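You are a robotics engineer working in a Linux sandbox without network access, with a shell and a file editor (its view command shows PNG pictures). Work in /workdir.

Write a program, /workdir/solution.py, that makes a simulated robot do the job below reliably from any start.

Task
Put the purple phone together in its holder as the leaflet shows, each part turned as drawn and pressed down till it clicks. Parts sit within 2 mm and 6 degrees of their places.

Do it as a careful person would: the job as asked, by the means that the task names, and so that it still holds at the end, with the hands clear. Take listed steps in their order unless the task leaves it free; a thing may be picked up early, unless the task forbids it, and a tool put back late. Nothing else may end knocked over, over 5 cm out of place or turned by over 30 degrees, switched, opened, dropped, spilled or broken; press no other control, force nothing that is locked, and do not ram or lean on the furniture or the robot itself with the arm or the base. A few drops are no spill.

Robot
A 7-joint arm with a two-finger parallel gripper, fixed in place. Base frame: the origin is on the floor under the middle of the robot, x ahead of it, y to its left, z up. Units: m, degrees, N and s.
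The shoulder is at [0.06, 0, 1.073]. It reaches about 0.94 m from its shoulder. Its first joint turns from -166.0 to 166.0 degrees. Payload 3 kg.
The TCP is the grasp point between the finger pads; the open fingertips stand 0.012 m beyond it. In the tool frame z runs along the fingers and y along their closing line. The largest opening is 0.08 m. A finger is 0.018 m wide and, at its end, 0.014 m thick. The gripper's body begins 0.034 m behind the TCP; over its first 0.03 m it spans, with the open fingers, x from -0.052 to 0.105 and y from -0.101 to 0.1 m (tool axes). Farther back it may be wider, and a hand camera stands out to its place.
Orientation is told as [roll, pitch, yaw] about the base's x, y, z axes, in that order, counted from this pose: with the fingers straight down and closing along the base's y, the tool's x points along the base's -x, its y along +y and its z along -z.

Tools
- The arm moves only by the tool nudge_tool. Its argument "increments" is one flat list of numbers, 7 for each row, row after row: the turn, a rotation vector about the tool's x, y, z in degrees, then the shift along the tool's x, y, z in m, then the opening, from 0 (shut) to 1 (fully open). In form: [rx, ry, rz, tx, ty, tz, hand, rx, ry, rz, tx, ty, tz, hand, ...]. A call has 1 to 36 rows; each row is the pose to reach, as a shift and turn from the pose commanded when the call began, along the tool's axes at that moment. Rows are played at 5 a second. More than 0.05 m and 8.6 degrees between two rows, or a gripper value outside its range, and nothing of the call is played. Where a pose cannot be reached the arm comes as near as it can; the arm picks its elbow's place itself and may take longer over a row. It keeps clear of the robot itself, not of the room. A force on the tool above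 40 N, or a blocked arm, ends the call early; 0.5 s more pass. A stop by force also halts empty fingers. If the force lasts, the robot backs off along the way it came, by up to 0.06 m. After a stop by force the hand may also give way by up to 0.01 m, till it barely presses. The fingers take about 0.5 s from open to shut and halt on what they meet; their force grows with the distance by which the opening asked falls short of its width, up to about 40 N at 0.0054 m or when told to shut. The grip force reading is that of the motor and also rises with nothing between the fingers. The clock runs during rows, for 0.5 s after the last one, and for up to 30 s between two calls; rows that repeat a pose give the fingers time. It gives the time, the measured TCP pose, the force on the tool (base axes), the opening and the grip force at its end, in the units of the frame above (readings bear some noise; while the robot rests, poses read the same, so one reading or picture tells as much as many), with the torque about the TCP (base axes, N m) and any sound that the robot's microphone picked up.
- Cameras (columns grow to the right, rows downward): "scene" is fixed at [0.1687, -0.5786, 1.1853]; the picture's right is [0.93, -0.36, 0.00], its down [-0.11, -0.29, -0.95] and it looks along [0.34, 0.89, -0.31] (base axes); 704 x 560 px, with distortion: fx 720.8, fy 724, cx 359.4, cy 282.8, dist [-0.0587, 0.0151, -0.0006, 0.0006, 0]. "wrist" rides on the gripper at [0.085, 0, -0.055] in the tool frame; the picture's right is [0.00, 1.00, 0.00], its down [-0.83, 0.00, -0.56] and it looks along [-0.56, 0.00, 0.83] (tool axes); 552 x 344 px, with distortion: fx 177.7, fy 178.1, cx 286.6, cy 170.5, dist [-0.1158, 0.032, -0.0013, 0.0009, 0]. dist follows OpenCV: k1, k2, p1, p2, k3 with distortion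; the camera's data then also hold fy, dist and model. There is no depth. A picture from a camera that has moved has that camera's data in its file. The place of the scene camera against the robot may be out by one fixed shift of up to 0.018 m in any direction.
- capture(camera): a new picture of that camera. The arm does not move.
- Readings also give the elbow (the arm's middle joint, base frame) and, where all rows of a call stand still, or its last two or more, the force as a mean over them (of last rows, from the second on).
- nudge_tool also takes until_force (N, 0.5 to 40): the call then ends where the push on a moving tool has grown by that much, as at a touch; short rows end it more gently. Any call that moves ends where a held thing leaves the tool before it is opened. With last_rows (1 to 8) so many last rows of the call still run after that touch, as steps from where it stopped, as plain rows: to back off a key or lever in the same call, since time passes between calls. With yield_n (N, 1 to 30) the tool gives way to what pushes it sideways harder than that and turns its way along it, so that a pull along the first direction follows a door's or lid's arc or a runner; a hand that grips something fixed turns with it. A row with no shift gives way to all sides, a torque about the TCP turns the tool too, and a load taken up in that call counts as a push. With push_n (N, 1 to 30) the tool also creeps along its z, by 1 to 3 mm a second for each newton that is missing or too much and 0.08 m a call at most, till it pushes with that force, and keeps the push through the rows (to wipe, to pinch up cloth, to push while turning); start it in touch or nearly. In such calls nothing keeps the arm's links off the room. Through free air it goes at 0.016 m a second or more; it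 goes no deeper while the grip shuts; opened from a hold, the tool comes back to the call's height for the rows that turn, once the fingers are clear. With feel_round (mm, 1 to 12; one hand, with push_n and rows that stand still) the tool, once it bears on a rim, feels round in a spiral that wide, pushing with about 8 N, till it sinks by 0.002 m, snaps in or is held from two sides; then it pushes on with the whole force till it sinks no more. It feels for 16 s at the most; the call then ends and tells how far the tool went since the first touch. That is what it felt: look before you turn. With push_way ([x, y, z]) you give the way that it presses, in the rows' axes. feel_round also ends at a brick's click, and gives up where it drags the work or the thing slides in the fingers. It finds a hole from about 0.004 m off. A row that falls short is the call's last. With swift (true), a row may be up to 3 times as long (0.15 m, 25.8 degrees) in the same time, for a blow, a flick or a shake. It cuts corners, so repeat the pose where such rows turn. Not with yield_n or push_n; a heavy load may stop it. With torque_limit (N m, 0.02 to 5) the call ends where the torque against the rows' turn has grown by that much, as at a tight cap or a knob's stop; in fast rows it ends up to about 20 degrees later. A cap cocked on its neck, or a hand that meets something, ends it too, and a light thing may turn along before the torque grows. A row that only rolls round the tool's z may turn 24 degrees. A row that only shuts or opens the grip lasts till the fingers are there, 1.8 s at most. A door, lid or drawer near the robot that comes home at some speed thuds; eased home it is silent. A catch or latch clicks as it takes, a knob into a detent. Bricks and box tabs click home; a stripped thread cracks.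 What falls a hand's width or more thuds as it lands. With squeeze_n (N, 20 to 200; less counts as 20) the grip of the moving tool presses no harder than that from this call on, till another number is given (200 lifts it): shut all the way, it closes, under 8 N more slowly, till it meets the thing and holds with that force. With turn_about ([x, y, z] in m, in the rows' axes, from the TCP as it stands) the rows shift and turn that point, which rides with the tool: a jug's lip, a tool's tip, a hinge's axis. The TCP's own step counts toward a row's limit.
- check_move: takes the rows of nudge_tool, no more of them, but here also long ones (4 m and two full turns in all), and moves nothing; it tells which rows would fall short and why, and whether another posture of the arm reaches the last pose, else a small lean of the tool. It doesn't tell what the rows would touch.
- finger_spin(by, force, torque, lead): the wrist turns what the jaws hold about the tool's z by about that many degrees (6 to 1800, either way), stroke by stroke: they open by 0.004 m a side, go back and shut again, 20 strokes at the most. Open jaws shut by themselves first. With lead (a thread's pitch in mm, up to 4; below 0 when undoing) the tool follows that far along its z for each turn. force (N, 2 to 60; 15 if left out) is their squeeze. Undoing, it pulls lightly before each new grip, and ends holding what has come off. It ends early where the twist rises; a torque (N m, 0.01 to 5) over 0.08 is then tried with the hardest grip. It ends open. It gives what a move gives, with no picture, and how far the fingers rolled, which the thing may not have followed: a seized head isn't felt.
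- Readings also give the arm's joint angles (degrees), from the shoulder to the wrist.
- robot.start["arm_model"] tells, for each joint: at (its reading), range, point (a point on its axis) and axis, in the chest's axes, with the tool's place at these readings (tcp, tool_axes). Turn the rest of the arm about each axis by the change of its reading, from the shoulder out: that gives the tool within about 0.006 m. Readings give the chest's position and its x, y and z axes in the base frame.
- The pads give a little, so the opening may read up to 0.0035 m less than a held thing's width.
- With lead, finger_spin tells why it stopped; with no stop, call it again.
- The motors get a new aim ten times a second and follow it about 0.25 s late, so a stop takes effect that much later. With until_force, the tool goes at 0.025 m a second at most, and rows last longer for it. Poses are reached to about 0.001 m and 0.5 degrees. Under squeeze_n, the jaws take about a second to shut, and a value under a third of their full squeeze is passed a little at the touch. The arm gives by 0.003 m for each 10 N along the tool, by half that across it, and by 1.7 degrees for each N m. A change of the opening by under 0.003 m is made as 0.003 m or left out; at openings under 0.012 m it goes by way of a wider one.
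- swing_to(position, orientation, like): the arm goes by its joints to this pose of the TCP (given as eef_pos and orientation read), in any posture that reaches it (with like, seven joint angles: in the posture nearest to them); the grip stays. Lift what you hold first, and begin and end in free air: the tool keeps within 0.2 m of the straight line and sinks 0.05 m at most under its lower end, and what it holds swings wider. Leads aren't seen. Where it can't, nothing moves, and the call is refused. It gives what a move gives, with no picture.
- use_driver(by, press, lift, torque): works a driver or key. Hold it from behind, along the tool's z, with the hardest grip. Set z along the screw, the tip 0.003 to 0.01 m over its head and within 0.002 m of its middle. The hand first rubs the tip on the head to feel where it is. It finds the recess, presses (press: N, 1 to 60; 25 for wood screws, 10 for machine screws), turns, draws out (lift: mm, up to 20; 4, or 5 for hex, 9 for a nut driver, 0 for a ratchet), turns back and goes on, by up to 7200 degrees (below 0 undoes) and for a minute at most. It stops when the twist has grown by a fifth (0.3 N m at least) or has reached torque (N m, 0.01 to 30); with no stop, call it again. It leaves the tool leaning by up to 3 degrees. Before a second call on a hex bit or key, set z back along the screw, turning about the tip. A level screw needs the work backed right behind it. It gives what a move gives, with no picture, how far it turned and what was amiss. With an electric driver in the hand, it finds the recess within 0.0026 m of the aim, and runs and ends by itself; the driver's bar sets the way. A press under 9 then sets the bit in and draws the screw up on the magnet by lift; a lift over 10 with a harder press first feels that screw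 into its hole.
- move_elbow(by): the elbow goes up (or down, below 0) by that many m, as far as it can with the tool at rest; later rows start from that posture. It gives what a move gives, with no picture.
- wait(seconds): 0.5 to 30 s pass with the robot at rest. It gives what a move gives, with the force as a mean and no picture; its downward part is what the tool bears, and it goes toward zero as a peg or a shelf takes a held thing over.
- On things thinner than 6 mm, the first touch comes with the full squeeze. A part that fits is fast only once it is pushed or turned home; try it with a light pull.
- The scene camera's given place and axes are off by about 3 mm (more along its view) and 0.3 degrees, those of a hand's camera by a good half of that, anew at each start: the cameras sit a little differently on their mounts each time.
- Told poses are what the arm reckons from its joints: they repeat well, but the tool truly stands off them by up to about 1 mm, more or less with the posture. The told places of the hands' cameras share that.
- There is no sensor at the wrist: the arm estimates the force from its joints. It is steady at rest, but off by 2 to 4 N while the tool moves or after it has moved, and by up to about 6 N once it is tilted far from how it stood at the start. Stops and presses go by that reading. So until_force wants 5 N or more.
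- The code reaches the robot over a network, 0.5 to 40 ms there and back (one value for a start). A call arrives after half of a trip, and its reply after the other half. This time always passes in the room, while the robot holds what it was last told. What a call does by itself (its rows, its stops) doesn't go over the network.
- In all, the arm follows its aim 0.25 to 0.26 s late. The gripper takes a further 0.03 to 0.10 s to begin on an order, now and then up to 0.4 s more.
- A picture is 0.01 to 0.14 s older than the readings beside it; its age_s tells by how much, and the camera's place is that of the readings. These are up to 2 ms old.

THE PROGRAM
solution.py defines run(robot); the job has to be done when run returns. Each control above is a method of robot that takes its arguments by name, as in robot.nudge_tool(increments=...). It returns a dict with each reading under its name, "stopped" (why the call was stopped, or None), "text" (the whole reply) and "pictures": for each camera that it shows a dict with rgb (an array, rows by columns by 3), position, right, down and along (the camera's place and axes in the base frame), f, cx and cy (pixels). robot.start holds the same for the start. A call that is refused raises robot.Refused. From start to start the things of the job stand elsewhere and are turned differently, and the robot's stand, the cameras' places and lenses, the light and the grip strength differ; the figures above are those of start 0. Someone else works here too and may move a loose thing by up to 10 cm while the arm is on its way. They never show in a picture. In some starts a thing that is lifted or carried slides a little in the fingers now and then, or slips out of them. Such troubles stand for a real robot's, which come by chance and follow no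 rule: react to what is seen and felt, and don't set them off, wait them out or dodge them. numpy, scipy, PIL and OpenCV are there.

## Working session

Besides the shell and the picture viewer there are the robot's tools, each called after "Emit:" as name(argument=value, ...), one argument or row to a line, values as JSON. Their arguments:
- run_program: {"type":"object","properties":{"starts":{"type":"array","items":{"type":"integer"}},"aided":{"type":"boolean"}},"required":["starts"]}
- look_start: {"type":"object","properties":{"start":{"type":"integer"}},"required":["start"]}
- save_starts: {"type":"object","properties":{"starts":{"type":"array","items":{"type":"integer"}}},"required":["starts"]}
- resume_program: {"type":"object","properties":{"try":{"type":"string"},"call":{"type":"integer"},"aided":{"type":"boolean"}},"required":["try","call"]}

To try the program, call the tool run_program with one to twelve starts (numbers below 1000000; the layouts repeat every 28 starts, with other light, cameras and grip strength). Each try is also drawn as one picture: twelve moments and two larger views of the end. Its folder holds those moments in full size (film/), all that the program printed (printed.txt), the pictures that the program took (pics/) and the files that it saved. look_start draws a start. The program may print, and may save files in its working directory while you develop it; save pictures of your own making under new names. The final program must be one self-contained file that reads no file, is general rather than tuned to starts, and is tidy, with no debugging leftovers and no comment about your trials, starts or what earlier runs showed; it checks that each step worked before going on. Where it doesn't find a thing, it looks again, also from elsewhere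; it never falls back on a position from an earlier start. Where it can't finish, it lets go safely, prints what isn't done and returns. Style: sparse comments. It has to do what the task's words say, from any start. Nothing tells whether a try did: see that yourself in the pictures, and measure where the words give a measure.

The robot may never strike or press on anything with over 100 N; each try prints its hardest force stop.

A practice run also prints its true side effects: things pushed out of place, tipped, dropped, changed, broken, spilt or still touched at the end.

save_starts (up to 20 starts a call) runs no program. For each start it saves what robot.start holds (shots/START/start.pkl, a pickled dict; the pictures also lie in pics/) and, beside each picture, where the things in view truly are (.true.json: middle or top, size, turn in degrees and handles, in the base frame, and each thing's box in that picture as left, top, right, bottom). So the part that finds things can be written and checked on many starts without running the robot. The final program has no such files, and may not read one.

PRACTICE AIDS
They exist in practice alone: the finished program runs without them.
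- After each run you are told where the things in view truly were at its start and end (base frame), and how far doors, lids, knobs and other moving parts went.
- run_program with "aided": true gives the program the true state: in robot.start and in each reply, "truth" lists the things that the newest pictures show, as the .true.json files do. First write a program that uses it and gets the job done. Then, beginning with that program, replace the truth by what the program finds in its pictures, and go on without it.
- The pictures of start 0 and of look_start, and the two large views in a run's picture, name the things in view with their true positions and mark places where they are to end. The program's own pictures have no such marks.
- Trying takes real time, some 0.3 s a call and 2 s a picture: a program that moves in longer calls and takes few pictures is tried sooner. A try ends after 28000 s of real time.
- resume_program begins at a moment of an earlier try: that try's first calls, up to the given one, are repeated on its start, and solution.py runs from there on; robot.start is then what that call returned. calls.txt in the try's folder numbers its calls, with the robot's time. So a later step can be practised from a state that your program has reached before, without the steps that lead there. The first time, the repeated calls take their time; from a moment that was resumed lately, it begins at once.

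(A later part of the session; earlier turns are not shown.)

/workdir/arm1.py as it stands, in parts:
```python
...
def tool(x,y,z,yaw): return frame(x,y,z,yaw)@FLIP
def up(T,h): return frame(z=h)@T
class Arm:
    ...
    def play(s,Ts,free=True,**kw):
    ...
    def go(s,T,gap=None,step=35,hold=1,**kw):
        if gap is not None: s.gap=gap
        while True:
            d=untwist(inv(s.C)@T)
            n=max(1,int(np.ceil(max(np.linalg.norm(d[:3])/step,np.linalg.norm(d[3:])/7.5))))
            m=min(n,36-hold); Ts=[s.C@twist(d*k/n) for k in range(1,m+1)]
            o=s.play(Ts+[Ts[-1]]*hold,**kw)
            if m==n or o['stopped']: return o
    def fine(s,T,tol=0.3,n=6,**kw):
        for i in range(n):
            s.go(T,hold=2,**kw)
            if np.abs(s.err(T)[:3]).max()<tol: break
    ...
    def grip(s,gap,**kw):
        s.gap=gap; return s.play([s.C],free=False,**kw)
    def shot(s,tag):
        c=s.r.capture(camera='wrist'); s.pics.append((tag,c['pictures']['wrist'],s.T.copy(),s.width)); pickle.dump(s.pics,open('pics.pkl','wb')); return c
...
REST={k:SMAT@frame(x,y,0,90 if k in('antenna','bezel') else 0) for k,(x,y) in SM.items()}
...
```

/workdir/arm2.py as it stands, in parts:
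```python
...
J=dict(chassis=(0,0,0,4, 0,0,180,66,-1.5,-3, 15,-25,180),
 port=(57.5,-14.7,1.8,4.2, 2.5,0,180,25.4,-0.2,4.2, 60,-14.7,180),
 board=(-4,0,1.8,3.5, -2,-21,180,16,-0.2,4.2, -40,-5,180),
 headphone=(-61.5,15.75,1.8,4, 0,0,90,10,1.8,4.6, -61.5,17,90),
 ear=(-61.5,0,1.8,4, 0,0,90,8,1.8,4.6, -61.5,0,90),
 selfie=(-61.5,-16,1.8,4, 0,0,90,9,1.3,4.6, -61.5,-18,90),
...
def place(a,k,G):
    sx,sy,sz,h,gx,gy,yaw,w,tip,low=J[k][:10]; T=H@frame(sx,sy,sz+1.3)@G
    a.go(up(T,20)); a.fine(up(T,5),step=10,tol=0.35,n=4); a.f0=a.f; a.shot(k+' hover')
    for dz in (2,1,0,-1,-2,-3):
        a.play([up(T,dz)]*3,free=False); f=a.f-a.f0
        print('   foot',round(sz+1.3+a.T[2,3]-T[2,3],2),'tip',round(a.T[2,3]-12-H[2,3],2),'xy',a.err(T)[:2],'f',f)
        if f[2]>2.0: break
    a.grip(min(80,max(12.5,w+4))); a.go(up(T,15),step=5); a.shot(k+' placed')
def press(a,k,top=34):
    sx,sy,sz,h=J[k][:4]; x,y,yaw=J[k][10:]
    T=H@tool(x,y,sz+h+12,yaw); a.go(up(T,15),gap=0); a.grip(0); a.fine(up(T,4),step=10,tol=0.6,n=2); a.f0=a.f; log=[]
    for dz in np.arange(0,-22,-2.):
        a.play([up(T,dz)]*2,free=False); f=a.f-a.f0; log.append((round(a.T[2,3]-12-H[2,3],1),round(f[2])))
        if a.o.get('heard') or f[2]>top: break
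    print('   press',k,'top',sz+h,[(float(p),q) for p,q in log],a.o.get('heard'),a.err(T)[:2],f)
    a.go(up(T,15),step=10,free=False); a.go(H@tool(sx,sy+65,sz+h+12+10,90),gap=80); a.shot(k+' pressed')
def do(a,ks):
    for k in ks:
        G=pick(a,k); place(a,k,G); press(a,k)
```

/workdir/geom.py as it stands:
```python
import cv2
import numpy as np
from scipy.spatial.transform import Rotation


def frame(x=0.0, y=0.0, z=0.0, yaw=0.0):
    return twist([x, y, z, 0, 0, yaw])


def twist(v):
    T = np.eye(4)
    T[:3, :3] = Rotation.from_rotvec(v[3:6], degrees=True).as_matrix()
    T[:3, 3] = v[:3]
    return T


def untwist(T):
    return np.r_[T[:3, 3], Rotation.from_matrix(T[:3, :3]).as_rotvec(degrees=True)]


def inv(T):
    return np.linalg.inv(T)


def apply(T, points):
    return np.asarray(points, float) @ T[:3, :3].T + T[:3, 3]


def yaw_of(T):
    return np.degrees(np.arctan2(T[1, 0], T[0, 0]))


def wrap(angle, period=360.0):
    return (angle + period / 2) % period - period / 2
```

```bash
cd /workdir && head -32 runs/011_start1/printed.txt; cat > show.py <<'EOF'
import pickle,sys,cv2,numpy as np
def sheet(f,sel,out,crop=(166,60,406,300),z=2,n=4):
    P=pickle.load(open(f,'rb')); ims=[]
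    for p in P:
        if sel(p[0]):
            im=p[1]['rgb'][crop[1]:crop[3],crop[0]:crop[2]]; im=cv2.resize(im,None,fx=z,fy=z,interpolation=cv2.INTER_CUBIC); im=(255*(im/255.)**(1/1.4)).astype(np.uint8)
            cv2.putText(im,p[0],(5,18),0,0.6,(255,255,0),2); ims.append(im)
    while len(ims)%n: ims.append(ims[0]*0)
    cv2.imwrite(out,np.vstack([np.hstack(ims[k:k+n]) for k in range(0,len(ims),n)])[...,::-1])
if __name__=='__main__':
    sheet(sys.argv[1],lambda t:any(s in t for s in sys.argv[2].split(',')),'tmp/sheet.png',*[eval(a) for a in sys.argv[3:]])
EOF
python show.py runs/011_start1/pics.pkl hover,placed "(206,120,366,260)" 3 4
```

```text
headphone gripped 9.1 20.0 [ 0.49  0.08 -0.5   0.1   0.1  -0.1 ] [-0.34  0.38  1.11]
  lifted 9.1 None [-5.1, 35.0, 2.0, 114.1, -2.5, 30.9, -6.0]
   foot 4.8 tip 7.1 xy [ 0.02 -0.03] f [-0.71  0.78  0.63]
   foot 3.8 tip 6.1 xy [ 0.22 -0.13] f [-0.97  1.02  0.6 ]
   foot 3.2 tip 5.5 xy [ 0.02 -0.03] f [-0.97  1.21  1.26]
   foot 3.1 tip 5.4 xy [0.02 0.07] f [-1.05  1.07  2.67]
    >> ['heard: snap'] ['heard']
   press headphone top 5.8 [(7.6, 3), (7.4, 7), (7.2, 10), (7.0, 14), (6.9, 16), (6.1, 19)] snap [-0.64  0.67] [-6.12 -4.73 19.39]
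ear gripped 6.8999999999999995 27.4 [-0.27  0.29  0.4  -0.1  -0.    0.1 ] [-0.67  0.96  2.17]
  lifted 6.8999999999999995 None [-0.2, 34.6, 2.2, 115.0, -2.3, 30.3, -0.9]
   foot 5.2 tip 6.6 xy [-0.17 -0.03] f [-0.38  0.44 -0.66]
   foot 4.4 tip 5.8 xy [-0.07  0.07] f [ 0.24  1.1  -0.13]
   foot 3.9 tip 5.3 xy [-0.17  0.07] f [0.42 0.72 0.95]
   foot 3.9 tip 5.3 xy [-0.17  0.17] f [-0.52  0.15  3.83]
    >> ['heard: snap'] ['heard']
   press ear top 5.8 [(7.5, 3), (7.3, 6), (7.2, 9), (6.3, 12)] snap [-0.24  0.47] [-3.02 -2.79 12.39]
selfie gripped 8.0 22.0 [ 0.09  0.38  0.3  -0.1  -0.1  -0.2 ] [-0.33  0.3   1.7 ]
  lifted 8.0 None [5.1, 34.6, 2.1, 115.0, -2.7, 30.6, 4.4]
   foot 5.3 tip 6.3 xy [-0.33 -0.23] f [-0.7  -0.22 -0.02]
   foot 4.3 tip 5.3 xy [-0.23 -0.13] f [-0.89 -0.12  0.84]
   foot 4.2 tip 5.2 xy [-0.33 -0.13] f [-1.22 -0.34  2.77]
    >> ['heard: snap'] ['heard']
   press selfie top 5.8 [(7.7, 4), (7.5, 8), (6.5, 10)] snap [-0.44  0.47] [-2.76 -1.62 10.1 ]
coin gripped 7.6 18.9 [ 0.11 -0.02  0.    0.1  -0.3  -0.2 ] [-0.2   1.    0.56]
  lifted 7.6 None [-14.0, 31.0, 19.4, 125.0, -22.0, 27.3, -72.1]
   foot 5.5 tip 7.0 xy [0.   0.16] f [-0.62  0.29  0.04]
   foot 4.0 tip 5.5 xy [0.01 0.06] f [-0.65  0.12  0.09]
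   foot 3.4 tip 4.9 xy [ 0.22 -0.14] f [-0.88 -0.53  0.94]
   foot 3.4 tip 4.9 xy [ 0.22 -0.14] f [-0.51 -0.46  2.79]
    >> ['heard: snap'] ['heard']
   press coin top 5.8 [(6.3, 0)] snap [-0.17 -0.04] [0.22 0.34 0.17]
speaker gripped 15.100000000000001 18.8 [-0.14 -0.22 -0.8  -0.3   0.3   0.1 ] [0.16 0.34 0.75]
```

View /workdir/tmp/sheet.png

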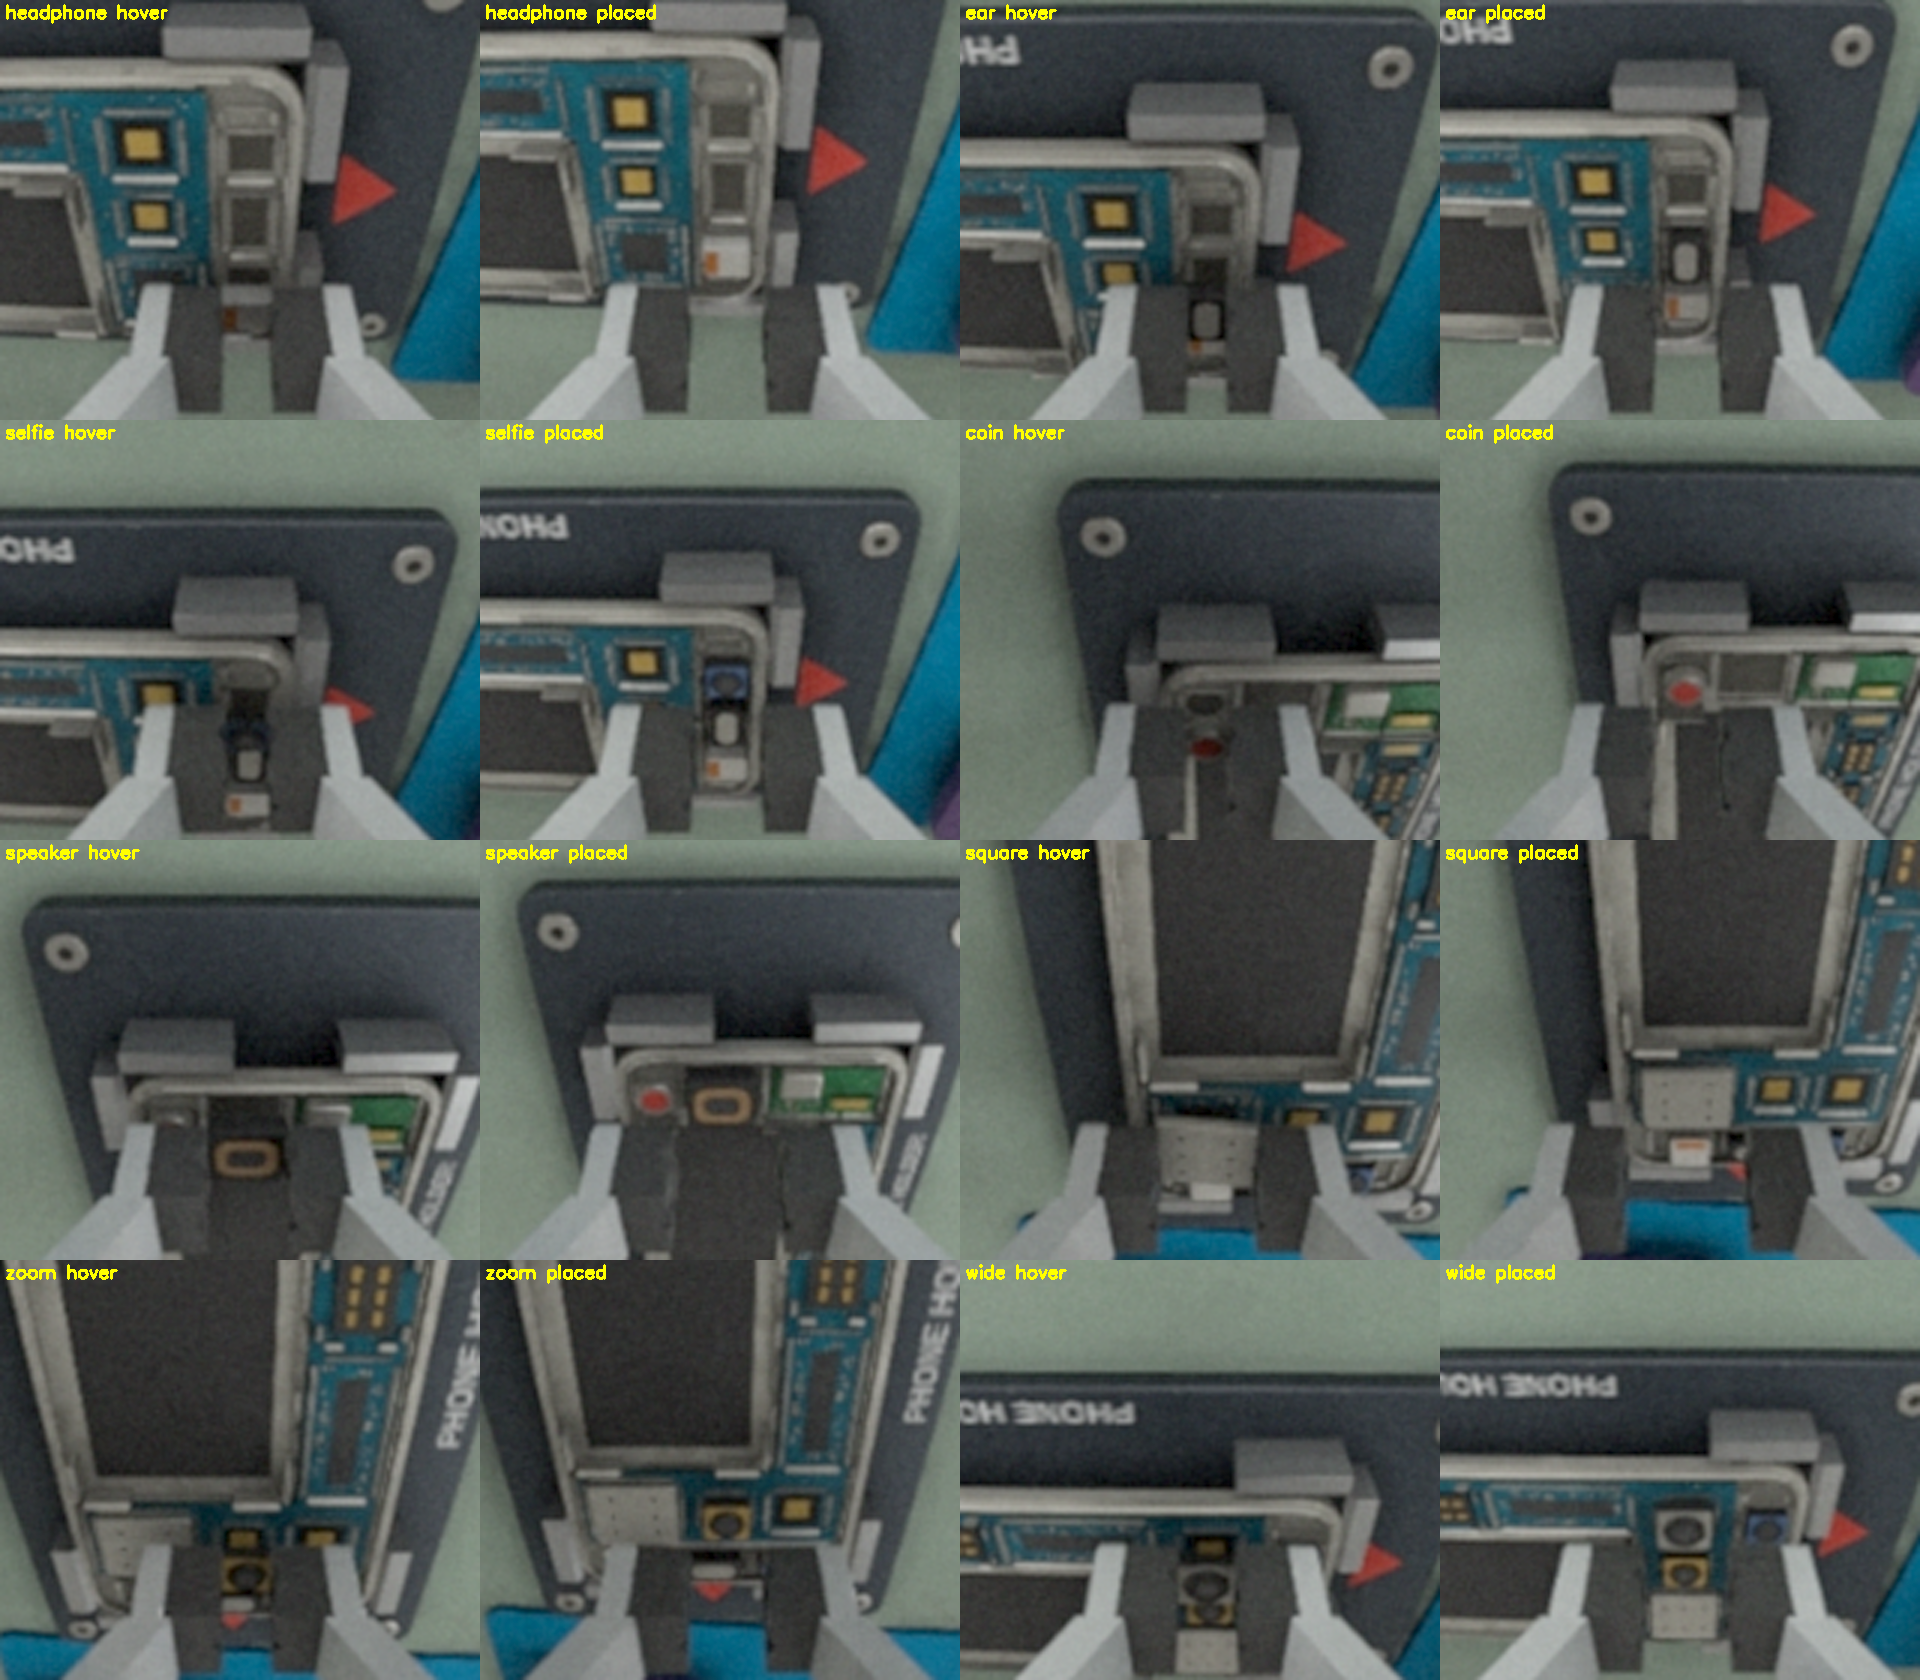

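```bash
cd /workdir && sed -i 's/for dz in (2,1,0,-1,-2,-3):/for dz in (3,2,1,0,-1,-2,-3):/; s/for dz in np.arange(0,-22,-2.):/for dz in np.arange(2,-22,-2.):/; s/a.fine(up(T,4),step=10,tol=0.6,n=2)/a.fine(up(T,5),step=10,tol=0.6,n=2)/; s/a.fine(up(T,5),step=10,tol=0.35,n=4)/a.fine(up(T,6),step=10,tol=0.35,n=4)/' arm2.py && cat > ex9.py <<'EOF'
def run(robot):
    a=Arm(robot)
    do(a,['memory','sim','long','link','battery','antenna','coil'])
EOF
cat geom.py arm1.py arm2.py ex9.py > solution.py; tail -2 runs/011_start1/calls.txt
```

```text
342 397.4 s nudge_tool
343 397.4 s capture
```

Emit:
resume_program(
  try="011_start1",
  call=342,
)

```text
start 1: the program crashed; ended at 589 s after 173 calls; force stops 0; side effects: none; picture: runs/012_start1/film.png
truly, at the start (base frame, m): phone chassis middle [0.473, 0.525, 0.755], turned -95.0 degrees; logic board middle [0.567, 0.516, 0.753], turned -95.0 degrees; port board middle [0.652, 0.129, 0.753], turned -86.0 degrees; selfie camera middle [0.656, 0.076, 0.753], turned -86.0 degrees; ear speaker middle [0.66, 0.022, 0.753], turned -86.0 degrees; headphone module middle [0.665, -0.032, 0.753], turned -86.0 degrees; speaker block middle [0.602, 0.126, 0.754], turned -86.0 degrees; coin motor middle [0.606, 0.072, 0.753], turned -86.0 degrees; wide camera middle [0.611, 0.018, 0.753], turned -86.0 degrees; zoom camera middle [0.615, -0.036, 0.753], turned -86.0 degrees; square shield middle [0.55, 0.121, 0.752], turned -86.0 degrees; long shield middle [0.555, 0.068, 0.752], turned -86.0 degrees; micro sim middle [0.559, 0.014, 0.751], turned -86.0 degrees; memory card middle [0.563, -0.04, 0.751], turned -86.0 degrees; link board middle [0.499, 0.117, 0.752], turned -86.0 degrees; pouch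 battery middle [0.716, 0.107, 0.753], turned -86.0 degrees
truly, at the end (base frame, m): phone chassis middle [0.625, 0.31, 0.758], turned -90.0 degrees; logic board middle [0.625, 0.314, 0.758], turned -90.0 degrees; port board middle [0.611, 0.253, 0.758], turned -91.0 degrees; selfie camera middle [0.61, 0.372, 0.76], turned -90.0 degrees; ear speaker middle [0.625, 0.372, 0.758], turned -90.0 degrees; headphone module middle [0.641, 0.371, 0.758], turned -90.0 degrees; speaker block middle [0.634, 0.252, 0.758], turned -91.0 degrees; coin motor middle [0.649, 0.252, 0.758], turned -90.0 degrees; wide camera middle [0.607, 0.353, 0.76], turned -90.0 degrees; zoom camera middle [0.623, 0.353, 0.76], turned -90.0 degrees; square shield middle [0.643, 0.353, 0.759], turned -90.0 degrees; long shield middle [0.604, 0.325, 0.759], turned -90.0 degrees; micro sim middle [0.604, 0.299, 0.76], turned -92.0 degrees; memory card middle [0.604, 0.28, 0.76], turned -89.0 degrees; link board middle [0.604, 0.262, 0.759], turned -90.0 degrees; pouch battery middle [0.634, 0.301, 0.758], turned -90.0 degrees
 can: row 1 (row 1: joint 7 at its end (1 is at the shoulder); short by 0.008 m and 4.0 degrees)'] []
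    >> ['out of reach, approached as far as the arm can: row 1 (row 1: joint 7 at its end (1 is at the shoulder); short by 0.008 m and 4.0 degrees)'] []
antenna gripped 0.0 23.5 [ 16.11 -16.04 -21.2    0.28   0.57 -15.  ] [ 0.35  0.68 -0.62]
    >> ['out of reach, approached as far as the arm can: row 1 (row 1: joint 7 at its end (1 is at the shoulder); short by 0.004 m and 4.0 degrees)'] []
  lifted 0.0 None [89.3, 65.2, -71.7, 136.5, 86.0, 60.3, 119.1]
    >> ['out of reach, approached as far as the arm can: row 1 (row 1: joint 7 at its end (1 is at the shoulder); short by 0.023 m and 7.0 degrees)'] []
    >> ['out of reach, approached as far as the arm can: row 1 (row 1: joint 7 at its end (1 is at the shoulder); short by 0.01 m and 3.0 degrees)'] []
    >> ['out of reach, approached as far as the arm can: row 1 (row 1: joint 7 at its end (1 is at the shoulder); short by 0.01 m and 3.0 degrees)'] []
    >> ['out of reach, approached as far as the arm can: row 1 (row 1: joint 7 at its end (1 is at the shoulder); short by 0.01 m and 3.0 degrees)'] []
    >> ['out of reach, approached as far as the arm can: row 1 (row 1: joint 7 at its end (1 is at the shoulder); short by 0.01 m and 3.0 degrees)'] []
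Traceback (most recent call last):
  File "solution.py", line 160, in run
    do(a,['memory','sim','long','link','battery','antenna','coil'])
    ~~^^^^^^^^^^^^^^^^^^^^^^^^^^^^^^^^^^^^^^^^^^^^^^^^^^^^^^^^^^^^^
  File "solution.py", line 157, in do
    G=pick(a,k); place(a,k,G); press(a,k)
                 ~~~~~^^^^^^^
  File "solution.py", line 143, in place
    a.play([up(T,dz)]*3,free=False); f=a.f-a.f0
    ~~~~~~^^^^^^^^^^^^^^^^^^^^^^^^^
  File "solution.py", line 51, in play
    o=s.take(s.r.nudge_tool(increments=[float(x) for r in rows for x in (*r[3:6],*(r[:3]/1000),s.gap/80)],**kw))
             ~~~~~~~~~~~~~~^^^^^^^^^^^^^^^^^^^^^^^^^^^^^^^^^^^^^^^^^^^^^^^^^^^^^^^^^^^^^^^^^^^^^^^^^^^^^^^^^^^^
Refused: row 1 steps farther than a row can; nothing moved
```

```bash
cd /workdir && grep -v 'out of reach' runs/012_start1/printed.txt | head -70; python show.py runs/012_start1/pics.pkl hover,placed,pressed "(186,40,386,260)" 2 6; grep -n capture runs/012_start1/calls.txt | tail -5
```

```text
memory gripped 9.2 18.3 [-0.03 -0.37  0.1  -0.    0.2   0.  ] [-0.69 -0.4   0.92]
  lifted 9.2 None [-24.5, 25.9, 17.4, 134.8, -21.2, 21.7, -83.4]
   foot 9.2 tip 8.7 xy [-0.23 -0.34] f [ 0.22  0.05 -0.6 ]
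   foot 8.1 tip 7.6 xy [-0.04 -0.44] f [ 0.28  0.31 -0.26]
   foot 7.2 tip 6.7 xy [-0.14 -0.44] f [0.42 0.17 0.32]
   foot 6.8 tip 6.3 xy [-0.14 -0.44] f [ 0.3  -0.14  1.77]
   foot 6.8 tip 6.3 xy [-0.14 -0.44] f [-0.66 -0.69  4.66]
    >> ['heard: snap'] ['heard']
   press memory top 5.3 [(7.4, 1), (6.3, 3)] snap [-0.54 -0.23] [-0.53 -0.62  2.64]
sim gripped 10.9 19.9 [ 0.03 -0.53 -0.3  -0.    0.1   0.1 ] [-0.4   1.32  1.57]
  lifted 10.9 None [-19.1, 25.4, 17.8, 135.7, -21.6, 21.3, -77.2]
   foot 8.9 tip 8.8 xy [ 0.01 -0.04] f [-0.05  0.2   0.22]
   foot 8.0 tip 7.9 xy [-0.1   0.26] f [-0.82  0.06  0.9 ]
   foot 6.9 tip 6.8 xy [-0.3   0.36] f [-0.35 -0.6   1.05]
   foot 6.5 tip 6.4 xy [-0.1  -0.14] f [-0.76 -0.45  2.23]
    >> ['heard: snap'] ['heard']
   press sim top 5.3 [(7.5, -1), (6.4, 2)] snap [0.13 0.16] [-0.45 -1.27  1.8 ]
long gripped 10.9 17.5 [-0.18  0.29  0.3   0.   -0.1   0.  ] [-0.38  1.3   0.72]
  lifted 10.9 None [-14.3, 25.3, 18.4, 135.8, -21.5, 21.4, -72.0]
   foot 7.6 tip 7.9 xy [0.21 0.06] f [-0.7  -0.59  0.37]
   foot 6.6 tip 6.9 xy [-0.09 -0.14] f [-0.18 -0.94  0.95]
   foot 5.6 tip 5.9 xy [ 0.21 -0.04] f [-0.25 -1.07  1.14]
   foot 5.1 tip 5.4 xy [ 0.21 -0.14] f [-0.74 -1.05  3.07]
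    >> ['heard: snap'] ['heard']
   press long top 5.2 [(7.8, 1), (7.6, 4), (7.4, 8), (6.2, 11)] snap [ 0.16 -0.13] [-4.27 -2.55 11.33]
link gripped 13.700000000000001 18.1 [ 0.25  0.28  0.    0.1   0.1  -0.2 ] [0.72 0.76 0.39]
  lifted 13.700000000000001 None [13.3, 19.1, 1.4, 145.5, -2.0, 15.5, 11.9]
   foot 8.2 tip 9.1 xy [0.22 0.17] f [-0.23  0.07  0.26]
   foot 7.1 tip 8.0 xy [0.02 0.07] f [-0.48 -0.24  0.19]
   foot 6.0 tip 6.9 xy [-0.08 -0.13] f [-0.05 -0.22  0.51]
   foot 5.5 tip 6.4 xy [-0.08  0.07] f [-0.38  0.04  1.45]
   foot 5.2 tip 6.1 xy [-0.38  0.27] f [-1.12 -0.59  4.46]
    >> ['heard: snap'] ['heard']
   press link top 5.6 [(8.3, 0), (7.4, 5), (7.3, 7), (5.9, 9)] snap [ 0.56 -0.43] [-3.9  -1.87  9.21]
battery gripped 37.1 17.2 [-0.05  0.71  0.5   0.2   0.    0.  ] [-0.23  1.06  0.91]
  lifted 37.1 None [-7.3, 44.6, 18.1, 99.0, -20.1, 39.5, -73.0]
   foot 6.2 tip 7.7 xy [ 0.08 -0.2 ] f [-0.49  0.16 -0.1 ]
   foot 5.3 tip 6.8 xy [ 0.08 -0.1 ] f [-0.8   0.08  0.16]
   foot 5.1 tip 6.6 xy [ 0.08 -0.2 ] f [-0.92 -0.13  2.18]
    >> ['heard: snap'] ['heard']
   press battery top 5.8 [(8.1, -1), (7.9, 3), (7.8, 7), (7.4, 11), (6.9, 12), (6.4, 16)] snap [-0.67  0.11] [-6.   -2.96 16.19]
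antenna gripped 0.0 23.5 [ 16.11 -16.04 -21.2    0.28   0.57 -15.  ] [ 0.35  0.68 -0.62]
  lifted 0.0 None [89.3, 65.2, -71.7, 136.5, 86.0, 60.3, 119.1]
Traceback (most recent call last):
  File "solution.py", line 160, in run
    do(a,['memory','sim','long','link','battery','antenna','coil'])
    ~~^^^^^^^^^^^^^^^^^^^^^^^^^^^^^^^^^^^^^^^^^^^^^^^^^^^^^^^^^^^^^
  File "solution.py", line 157, in do
    G=pick(a,k); place(a,k,G); press(a,k)
                 ~~~~~^^^^^^^
  File "solution.py", line 143, in place
    a.play([up(T,dz)]*3,free=False); f=a.f-a.f0
    ~~~~~~^^^^^^^^^^^^^^^^^^^^^^^^^
  File "solution.py", line 51, in play
    o=s.take(s.r.nudge_tool(increments=[float(x) for r in rows for x in (*r[3:6],*(r[:3]/1000),s.gap/80)],**kw))
             ~~~~~~~~~~~~~~^^^^^^^^^^^^^^^^^^^^^^^^^^^^^^^^^^^^^^^^^^^^^^^^^^^^^^^^^^^^^^^^^^^^^^^^^^^^^^^^^^^^
Refused: row 1 steps farther than a row can; nothing moved
481:481 553.0 s capture
487:487 558.9 s capture
499:499 571.7 s capture
506:506 582.0 s capture
514:514 588.5 s capture
```

View /workdir/tmp/sheet.png

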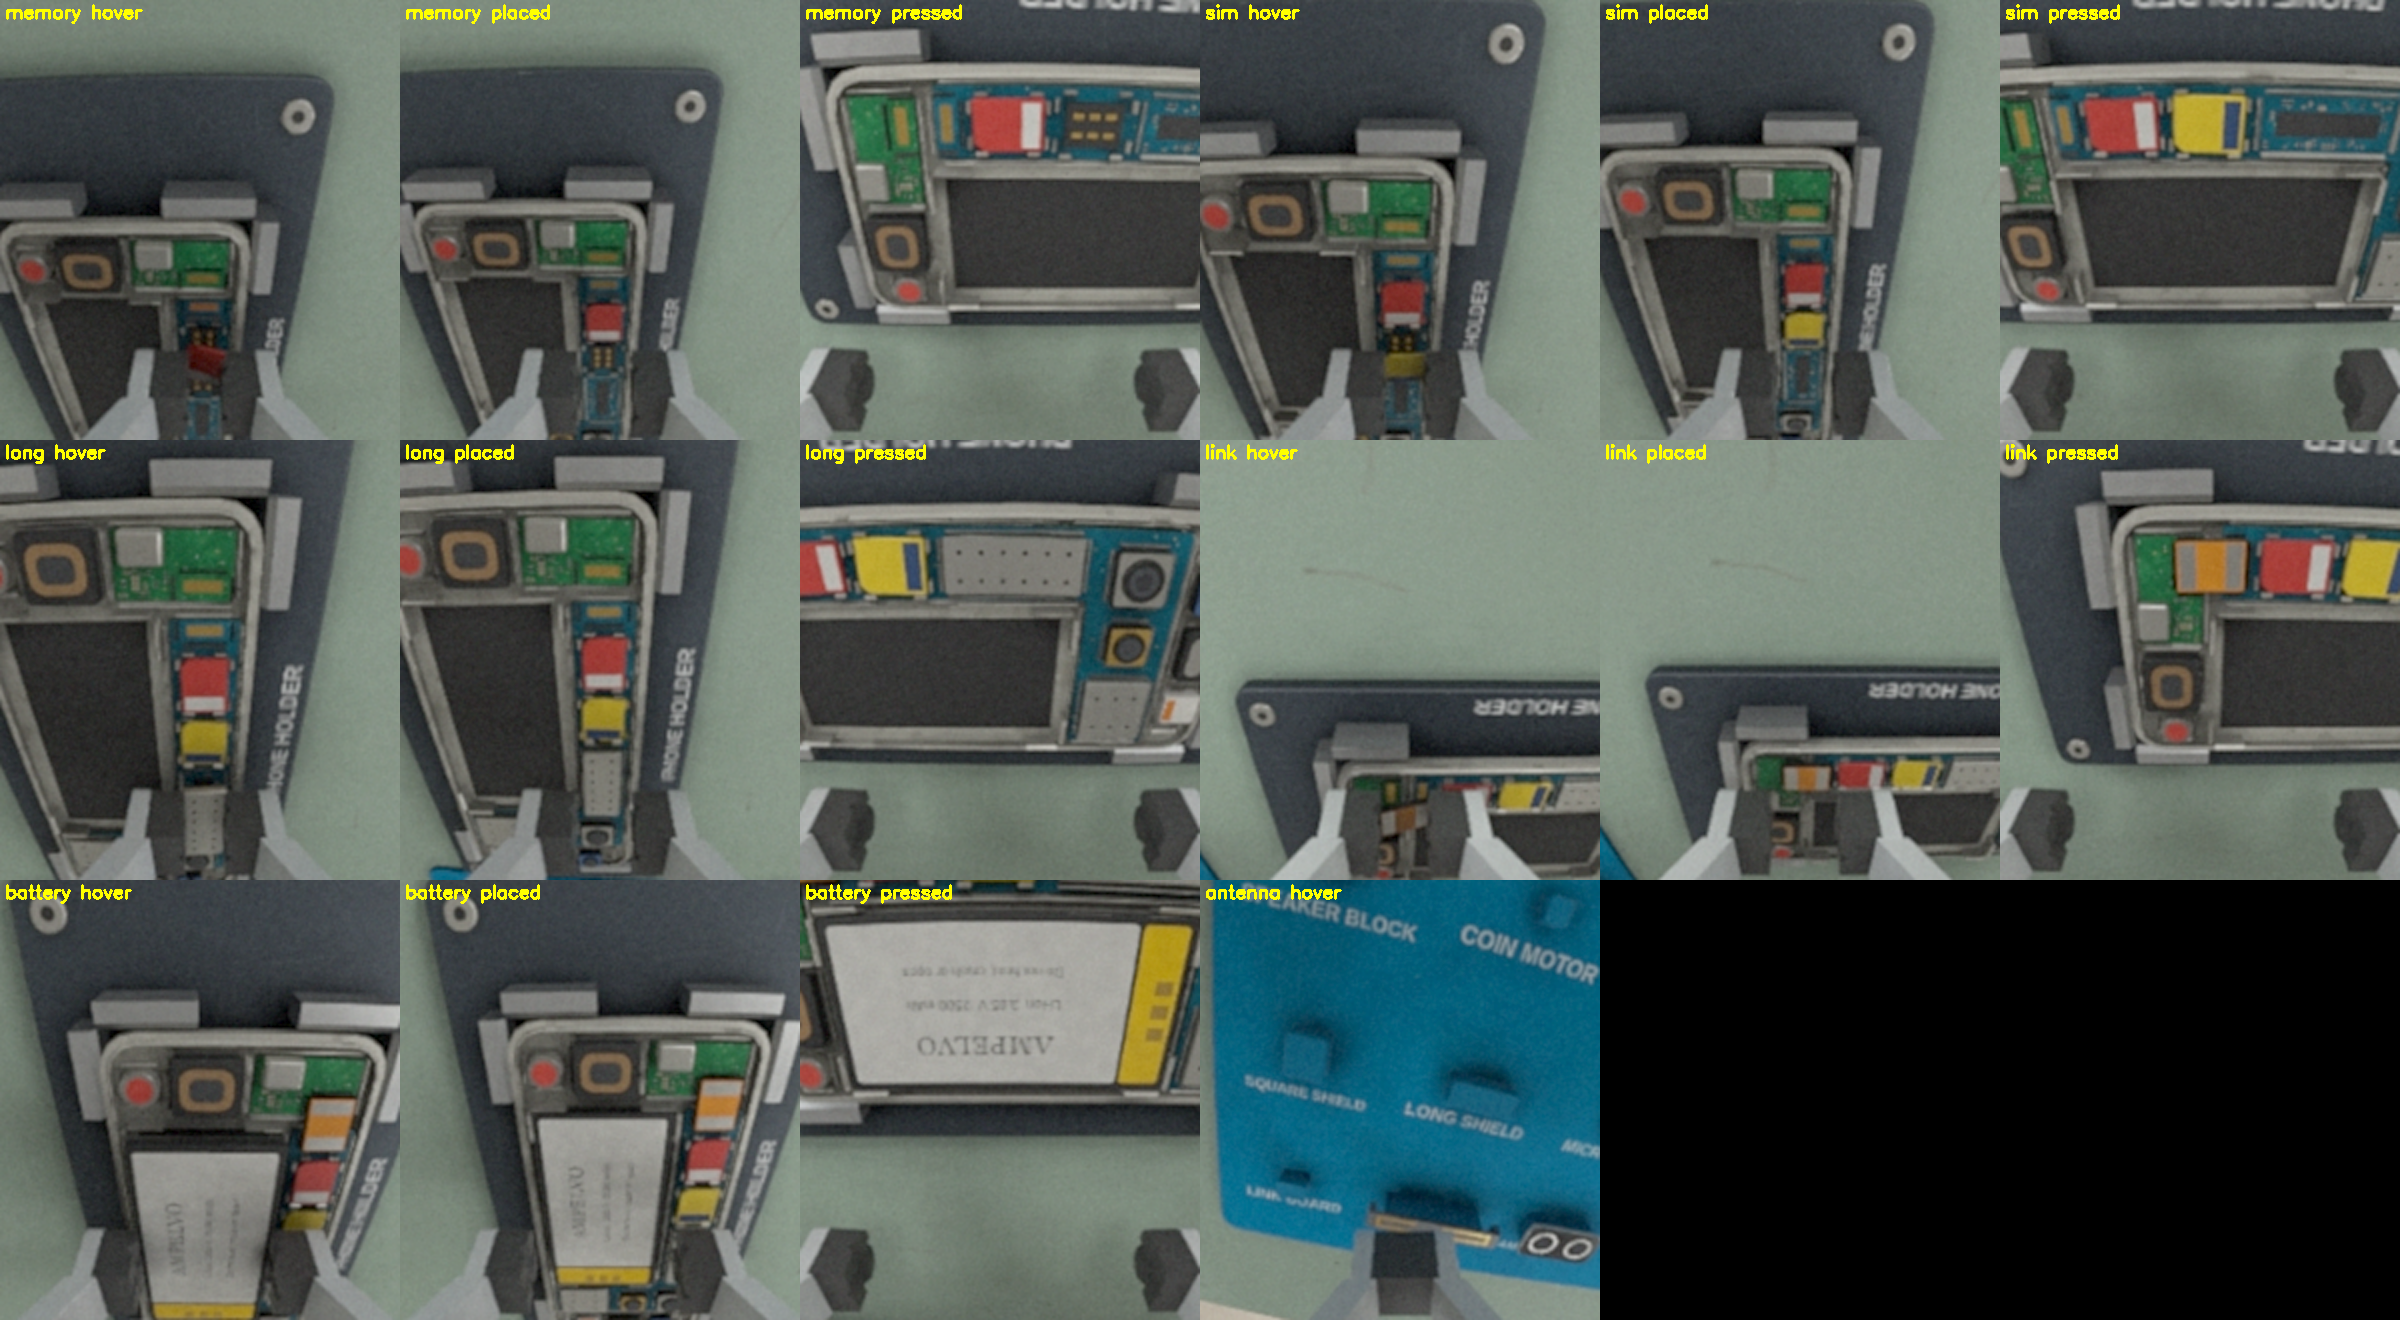

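```bash
cd /workdir && python - <<'EOF'
import pickle,cv2,numpy as np
P=pickle.load(open('runs/012_start1/pics.pkl','rb')); D={p[0]:p for p in P}
Q=pickle.load(open('runs/011_start1/pics.pkl','rb')); D.update({p[0]:p for p in Q})
def crop(t,c,z):
    im=D[t][1]['rgb'][c[1]:c[3],c[0]:c[2]]; im=cv2.resize(im,None,fx=z,fy=z,interpolation=cv2.INTER_CUBIC); im=(255*(im/255.)**(1/1.8)).astype(np.uint8); cv2.putText(im,t,(5,18),0,0.6,(255,255,0),2); return im
r1=np.hstack([crop(t,(246,185,326,265),6) for t in('memory around','memory hover','link around','link hover')])
r2=np.hstack([crop('sim pressed',(166,200,246,280),6),crop('sim around',(246,185,326,265),6),crop('sim hover',(246,185,326,265),6),crop('long hover',(246,185,326,265),6)])
r3=np.hstack([crop('wide pressed',(246,45,366,165),4),crop('memory pressed',(390,45,510,165),4),crop('long pressed',(330,45,450,165),4),crop('battery pressed',(350,25,470,145),4)])
cv2.imwrite('tmp/sheet.png',np.vstack([r1,r2,r3])[...,::-1])
EOF
```

```text
(no output)
```

View /workdir/tmp/sheet.png

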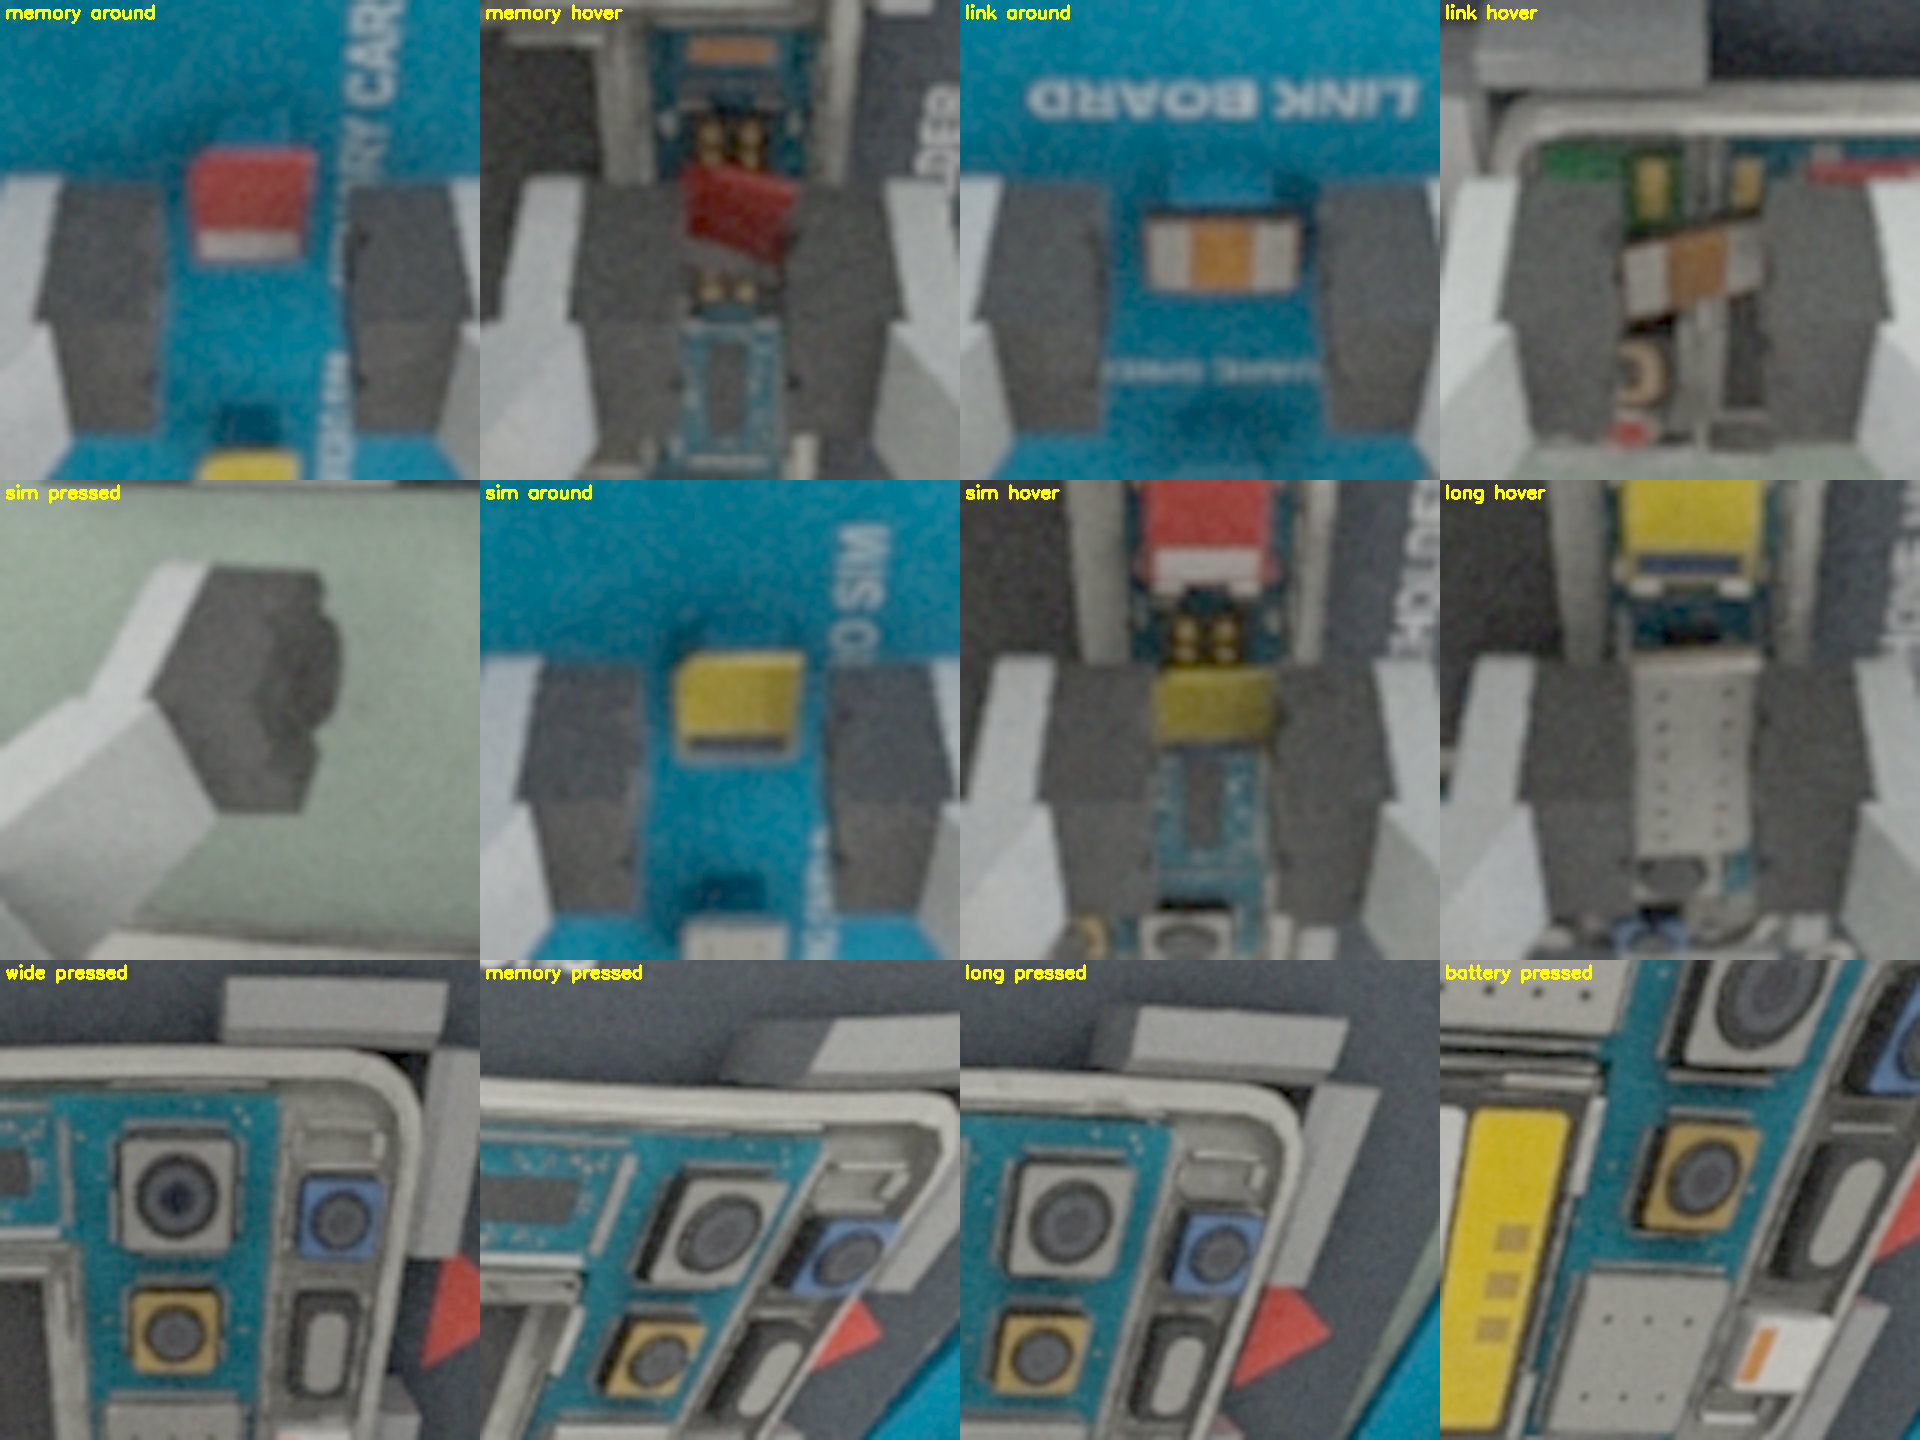

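```bash
cd /workdir
cat > ex10.py <<'EOF'
def trial(a,k,ask,tip,gx=0,gy=0,yaw=None,w=None):
    yaw=yaw or J[k][6]; w=w or J[k][7]; T=REST[k]@tool(gx,gy,tip+12,yaw); tag=f'{k} {ask} {tip}'
    a.go(up(a.C,max(0,785-a.C[2,3]))); a.go(up(T,22),gap=min(80,w+6)); a.fine(T,step=10,tol=0.35,n=3)
    if ask is None: a.grip(0,squeeze_n=20)
    else: a.grip(w-ask,squeeze_n=20)
    log=[(a.width,a.o['grip_force'])]; a.shot(tag+' grip')
    a.go(up(T,20),step=10); log.append((a.width,a.o['grip_force'])); a.shot(tag+' lift')
    a.go(frame(60,0)@up(T,20)); a.go(up(T,20)); a.play([a.C]*25); log.append((a.width,a.o['grip_force'])); a.shot(tag+' late')
    print(tag,np.array(log).ravel())
    a.go(up(T,0.5),step=10); a.grip(w+6); a.go(up(T,22),step=10)
def run(robot):
    a=Arm(robot)
    a.go(REST['memory']@tool(0,0,50,180))
    for g in (20,14.3,10.6,16,11.7,17,8.6,15,11.2):
        a.grip(g); print(g,a.width,a.o['grip_force'],a.o['clock'])
    trial(a,'memory',0.5,-0.5); trial(a,'sim',0.3,-0.5); trial(a,'link',0.5,0.9); trial(a,'coil',None,-0.5)
    trial(a,'memory',None,-2); trial(a,'sim',None,-0.5); trial(a,'link',None,0); trial(a,'square',None,0.8)
EOF
cat geom.py arm1.py arm2.py ex10.py > solution.py
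```

```text
(no output)
```

Emit:
run_program(
  starts=[1],
)

```text
start 1: the program ran to its end; ended at 175 s after 132 calls; force stops 0; side effects: none; picture: runs/013_start1/film.png
truly, at the start (base frame, m): phone chassis middle [0.473, 0.525, 0.755], turned -95.0 degrees; logic board middle [0.567, 0.516, 0.753], turned -95.0 degrees; port board middle [0.652, 0.129, 0.753], turned -86.0 degrees; selfie camera middle [0.656, 0.076, 0.753], turned -86.0 degrees; ear speaker middle [0.66, 0.022, 0.753], turned -86.0 degrees; headphone module middle [0.665, -0.032, 0.753], turned -86.0 degrees; speaker block middle [0.602, 0.126, 0.754], turned -86.0 degrees; coin motor middle [0.606, 0.072, 0.753], turned -86.0 degrees; wide camera middle [0.611, 0.018, 0.753], turned -86.0 degrees; zoom camera middle [0.615, -0.036, 0.753], turned -86.0 degrees; square shield middle [0.55, 0.121, 0.752], turned -86.0 degrees; long shield middle [0.555, 0.068, 0.752], turned -86.0 degrees; micro sim middle [0.559, 0.014, 0.751], turned -86.0 degrees; memory card middle [0.563, -0.04, 0.751], turned -86.0 degrees; link board middle [0.499, 0.117, 0.752], turned -86.0 degrees; pouch battery middle [0.716, 0.107, 0.753], turned -86.0 degrees
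truly, at the end (base frame, m): phone chassis middle [0.473, 0.525, 0.755], turned -95.0 degrees; logic board middle [0.567, 0.516, 0.753], turned -95.0 degrees; port board middle [0.655, 0.13, 0.753], turned -85.0 degrees; selfie camera middle [0.66, 0.076, 0.753], turned -85.0 degrees; ear speaker middle [0.665, 0.023, 0.753], turned -85.0 degrees; speaker block middle [0.607, 0.126, 0.754], turned -85.0 degrees; coin motor middle [0.612, 0.072, 0.753], turned -82.0 degrees; wide camera middle [0.617, 0.019, 0.753], turned -87.0 degrees; square shield middle [0.55, 0.122, 0.752], turned -86.0 degrees; long shield middle [0.559, 0.067, 0.752], turned -79.0 degrees; micro sim middle [0.552, 0.012, 0.743], turned -86.0 degrees; link board middle [0.499, 0.117, 0.752], turned -86.0 degrees; pouch battery middle [0.719, 0.108, 0.753], turned -85.0 degrees; antenna cover middle [0.491, 0.061, 0.746], turned -173.0 degrees; back shell middle [0.663, 0.507, 0.754], turned -95.0 degrees; camera bezel middle [0.51, 0.01, 0.752], turned 3.0 degrees
20 19.8 0.0 4.4
14.3 14.8 0.0 5.3
10.6 10.8 0.1 6.2
16 15.8 0.1 7.2
11.7 11.799999999999999 0.1 7.9
17 16.8 0.1 8.8
8.6 7.6 0.1 9.7
15 14.6 0.0 10.6
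11.2 11.6 0.0 11.3
memory 0.5 -0.5 [10.8  0.6 10.8  0.9 10.8  0.5]
sim 0.3 -0.5 [11.9  0.1 11.8  0.  11.8  0.1]
link 0.5 0.9 [13.1 14.7 13.1 14.8 13.1 14.3]
coil None -0.5 [37.1 17.4 37.1 17.1 37.1 17.3]
memory None -2 [10.  18.2 10.  17.9 10.  17.9]
sim None -0.5 [ 8.5 21.3  0.  23.5  0.  23.4]
link None 0 [14.1 16.9 14.1 17.1 14.1 16.4]
square None 0.8 [18.1 17.  18.1 17.  18.1 17.2]
```

```bash
cd /workdir && python show.py runs/013_start1/pics.pkl " " "(236,180,336,260)" 3 6
```

```text
(no output)
```

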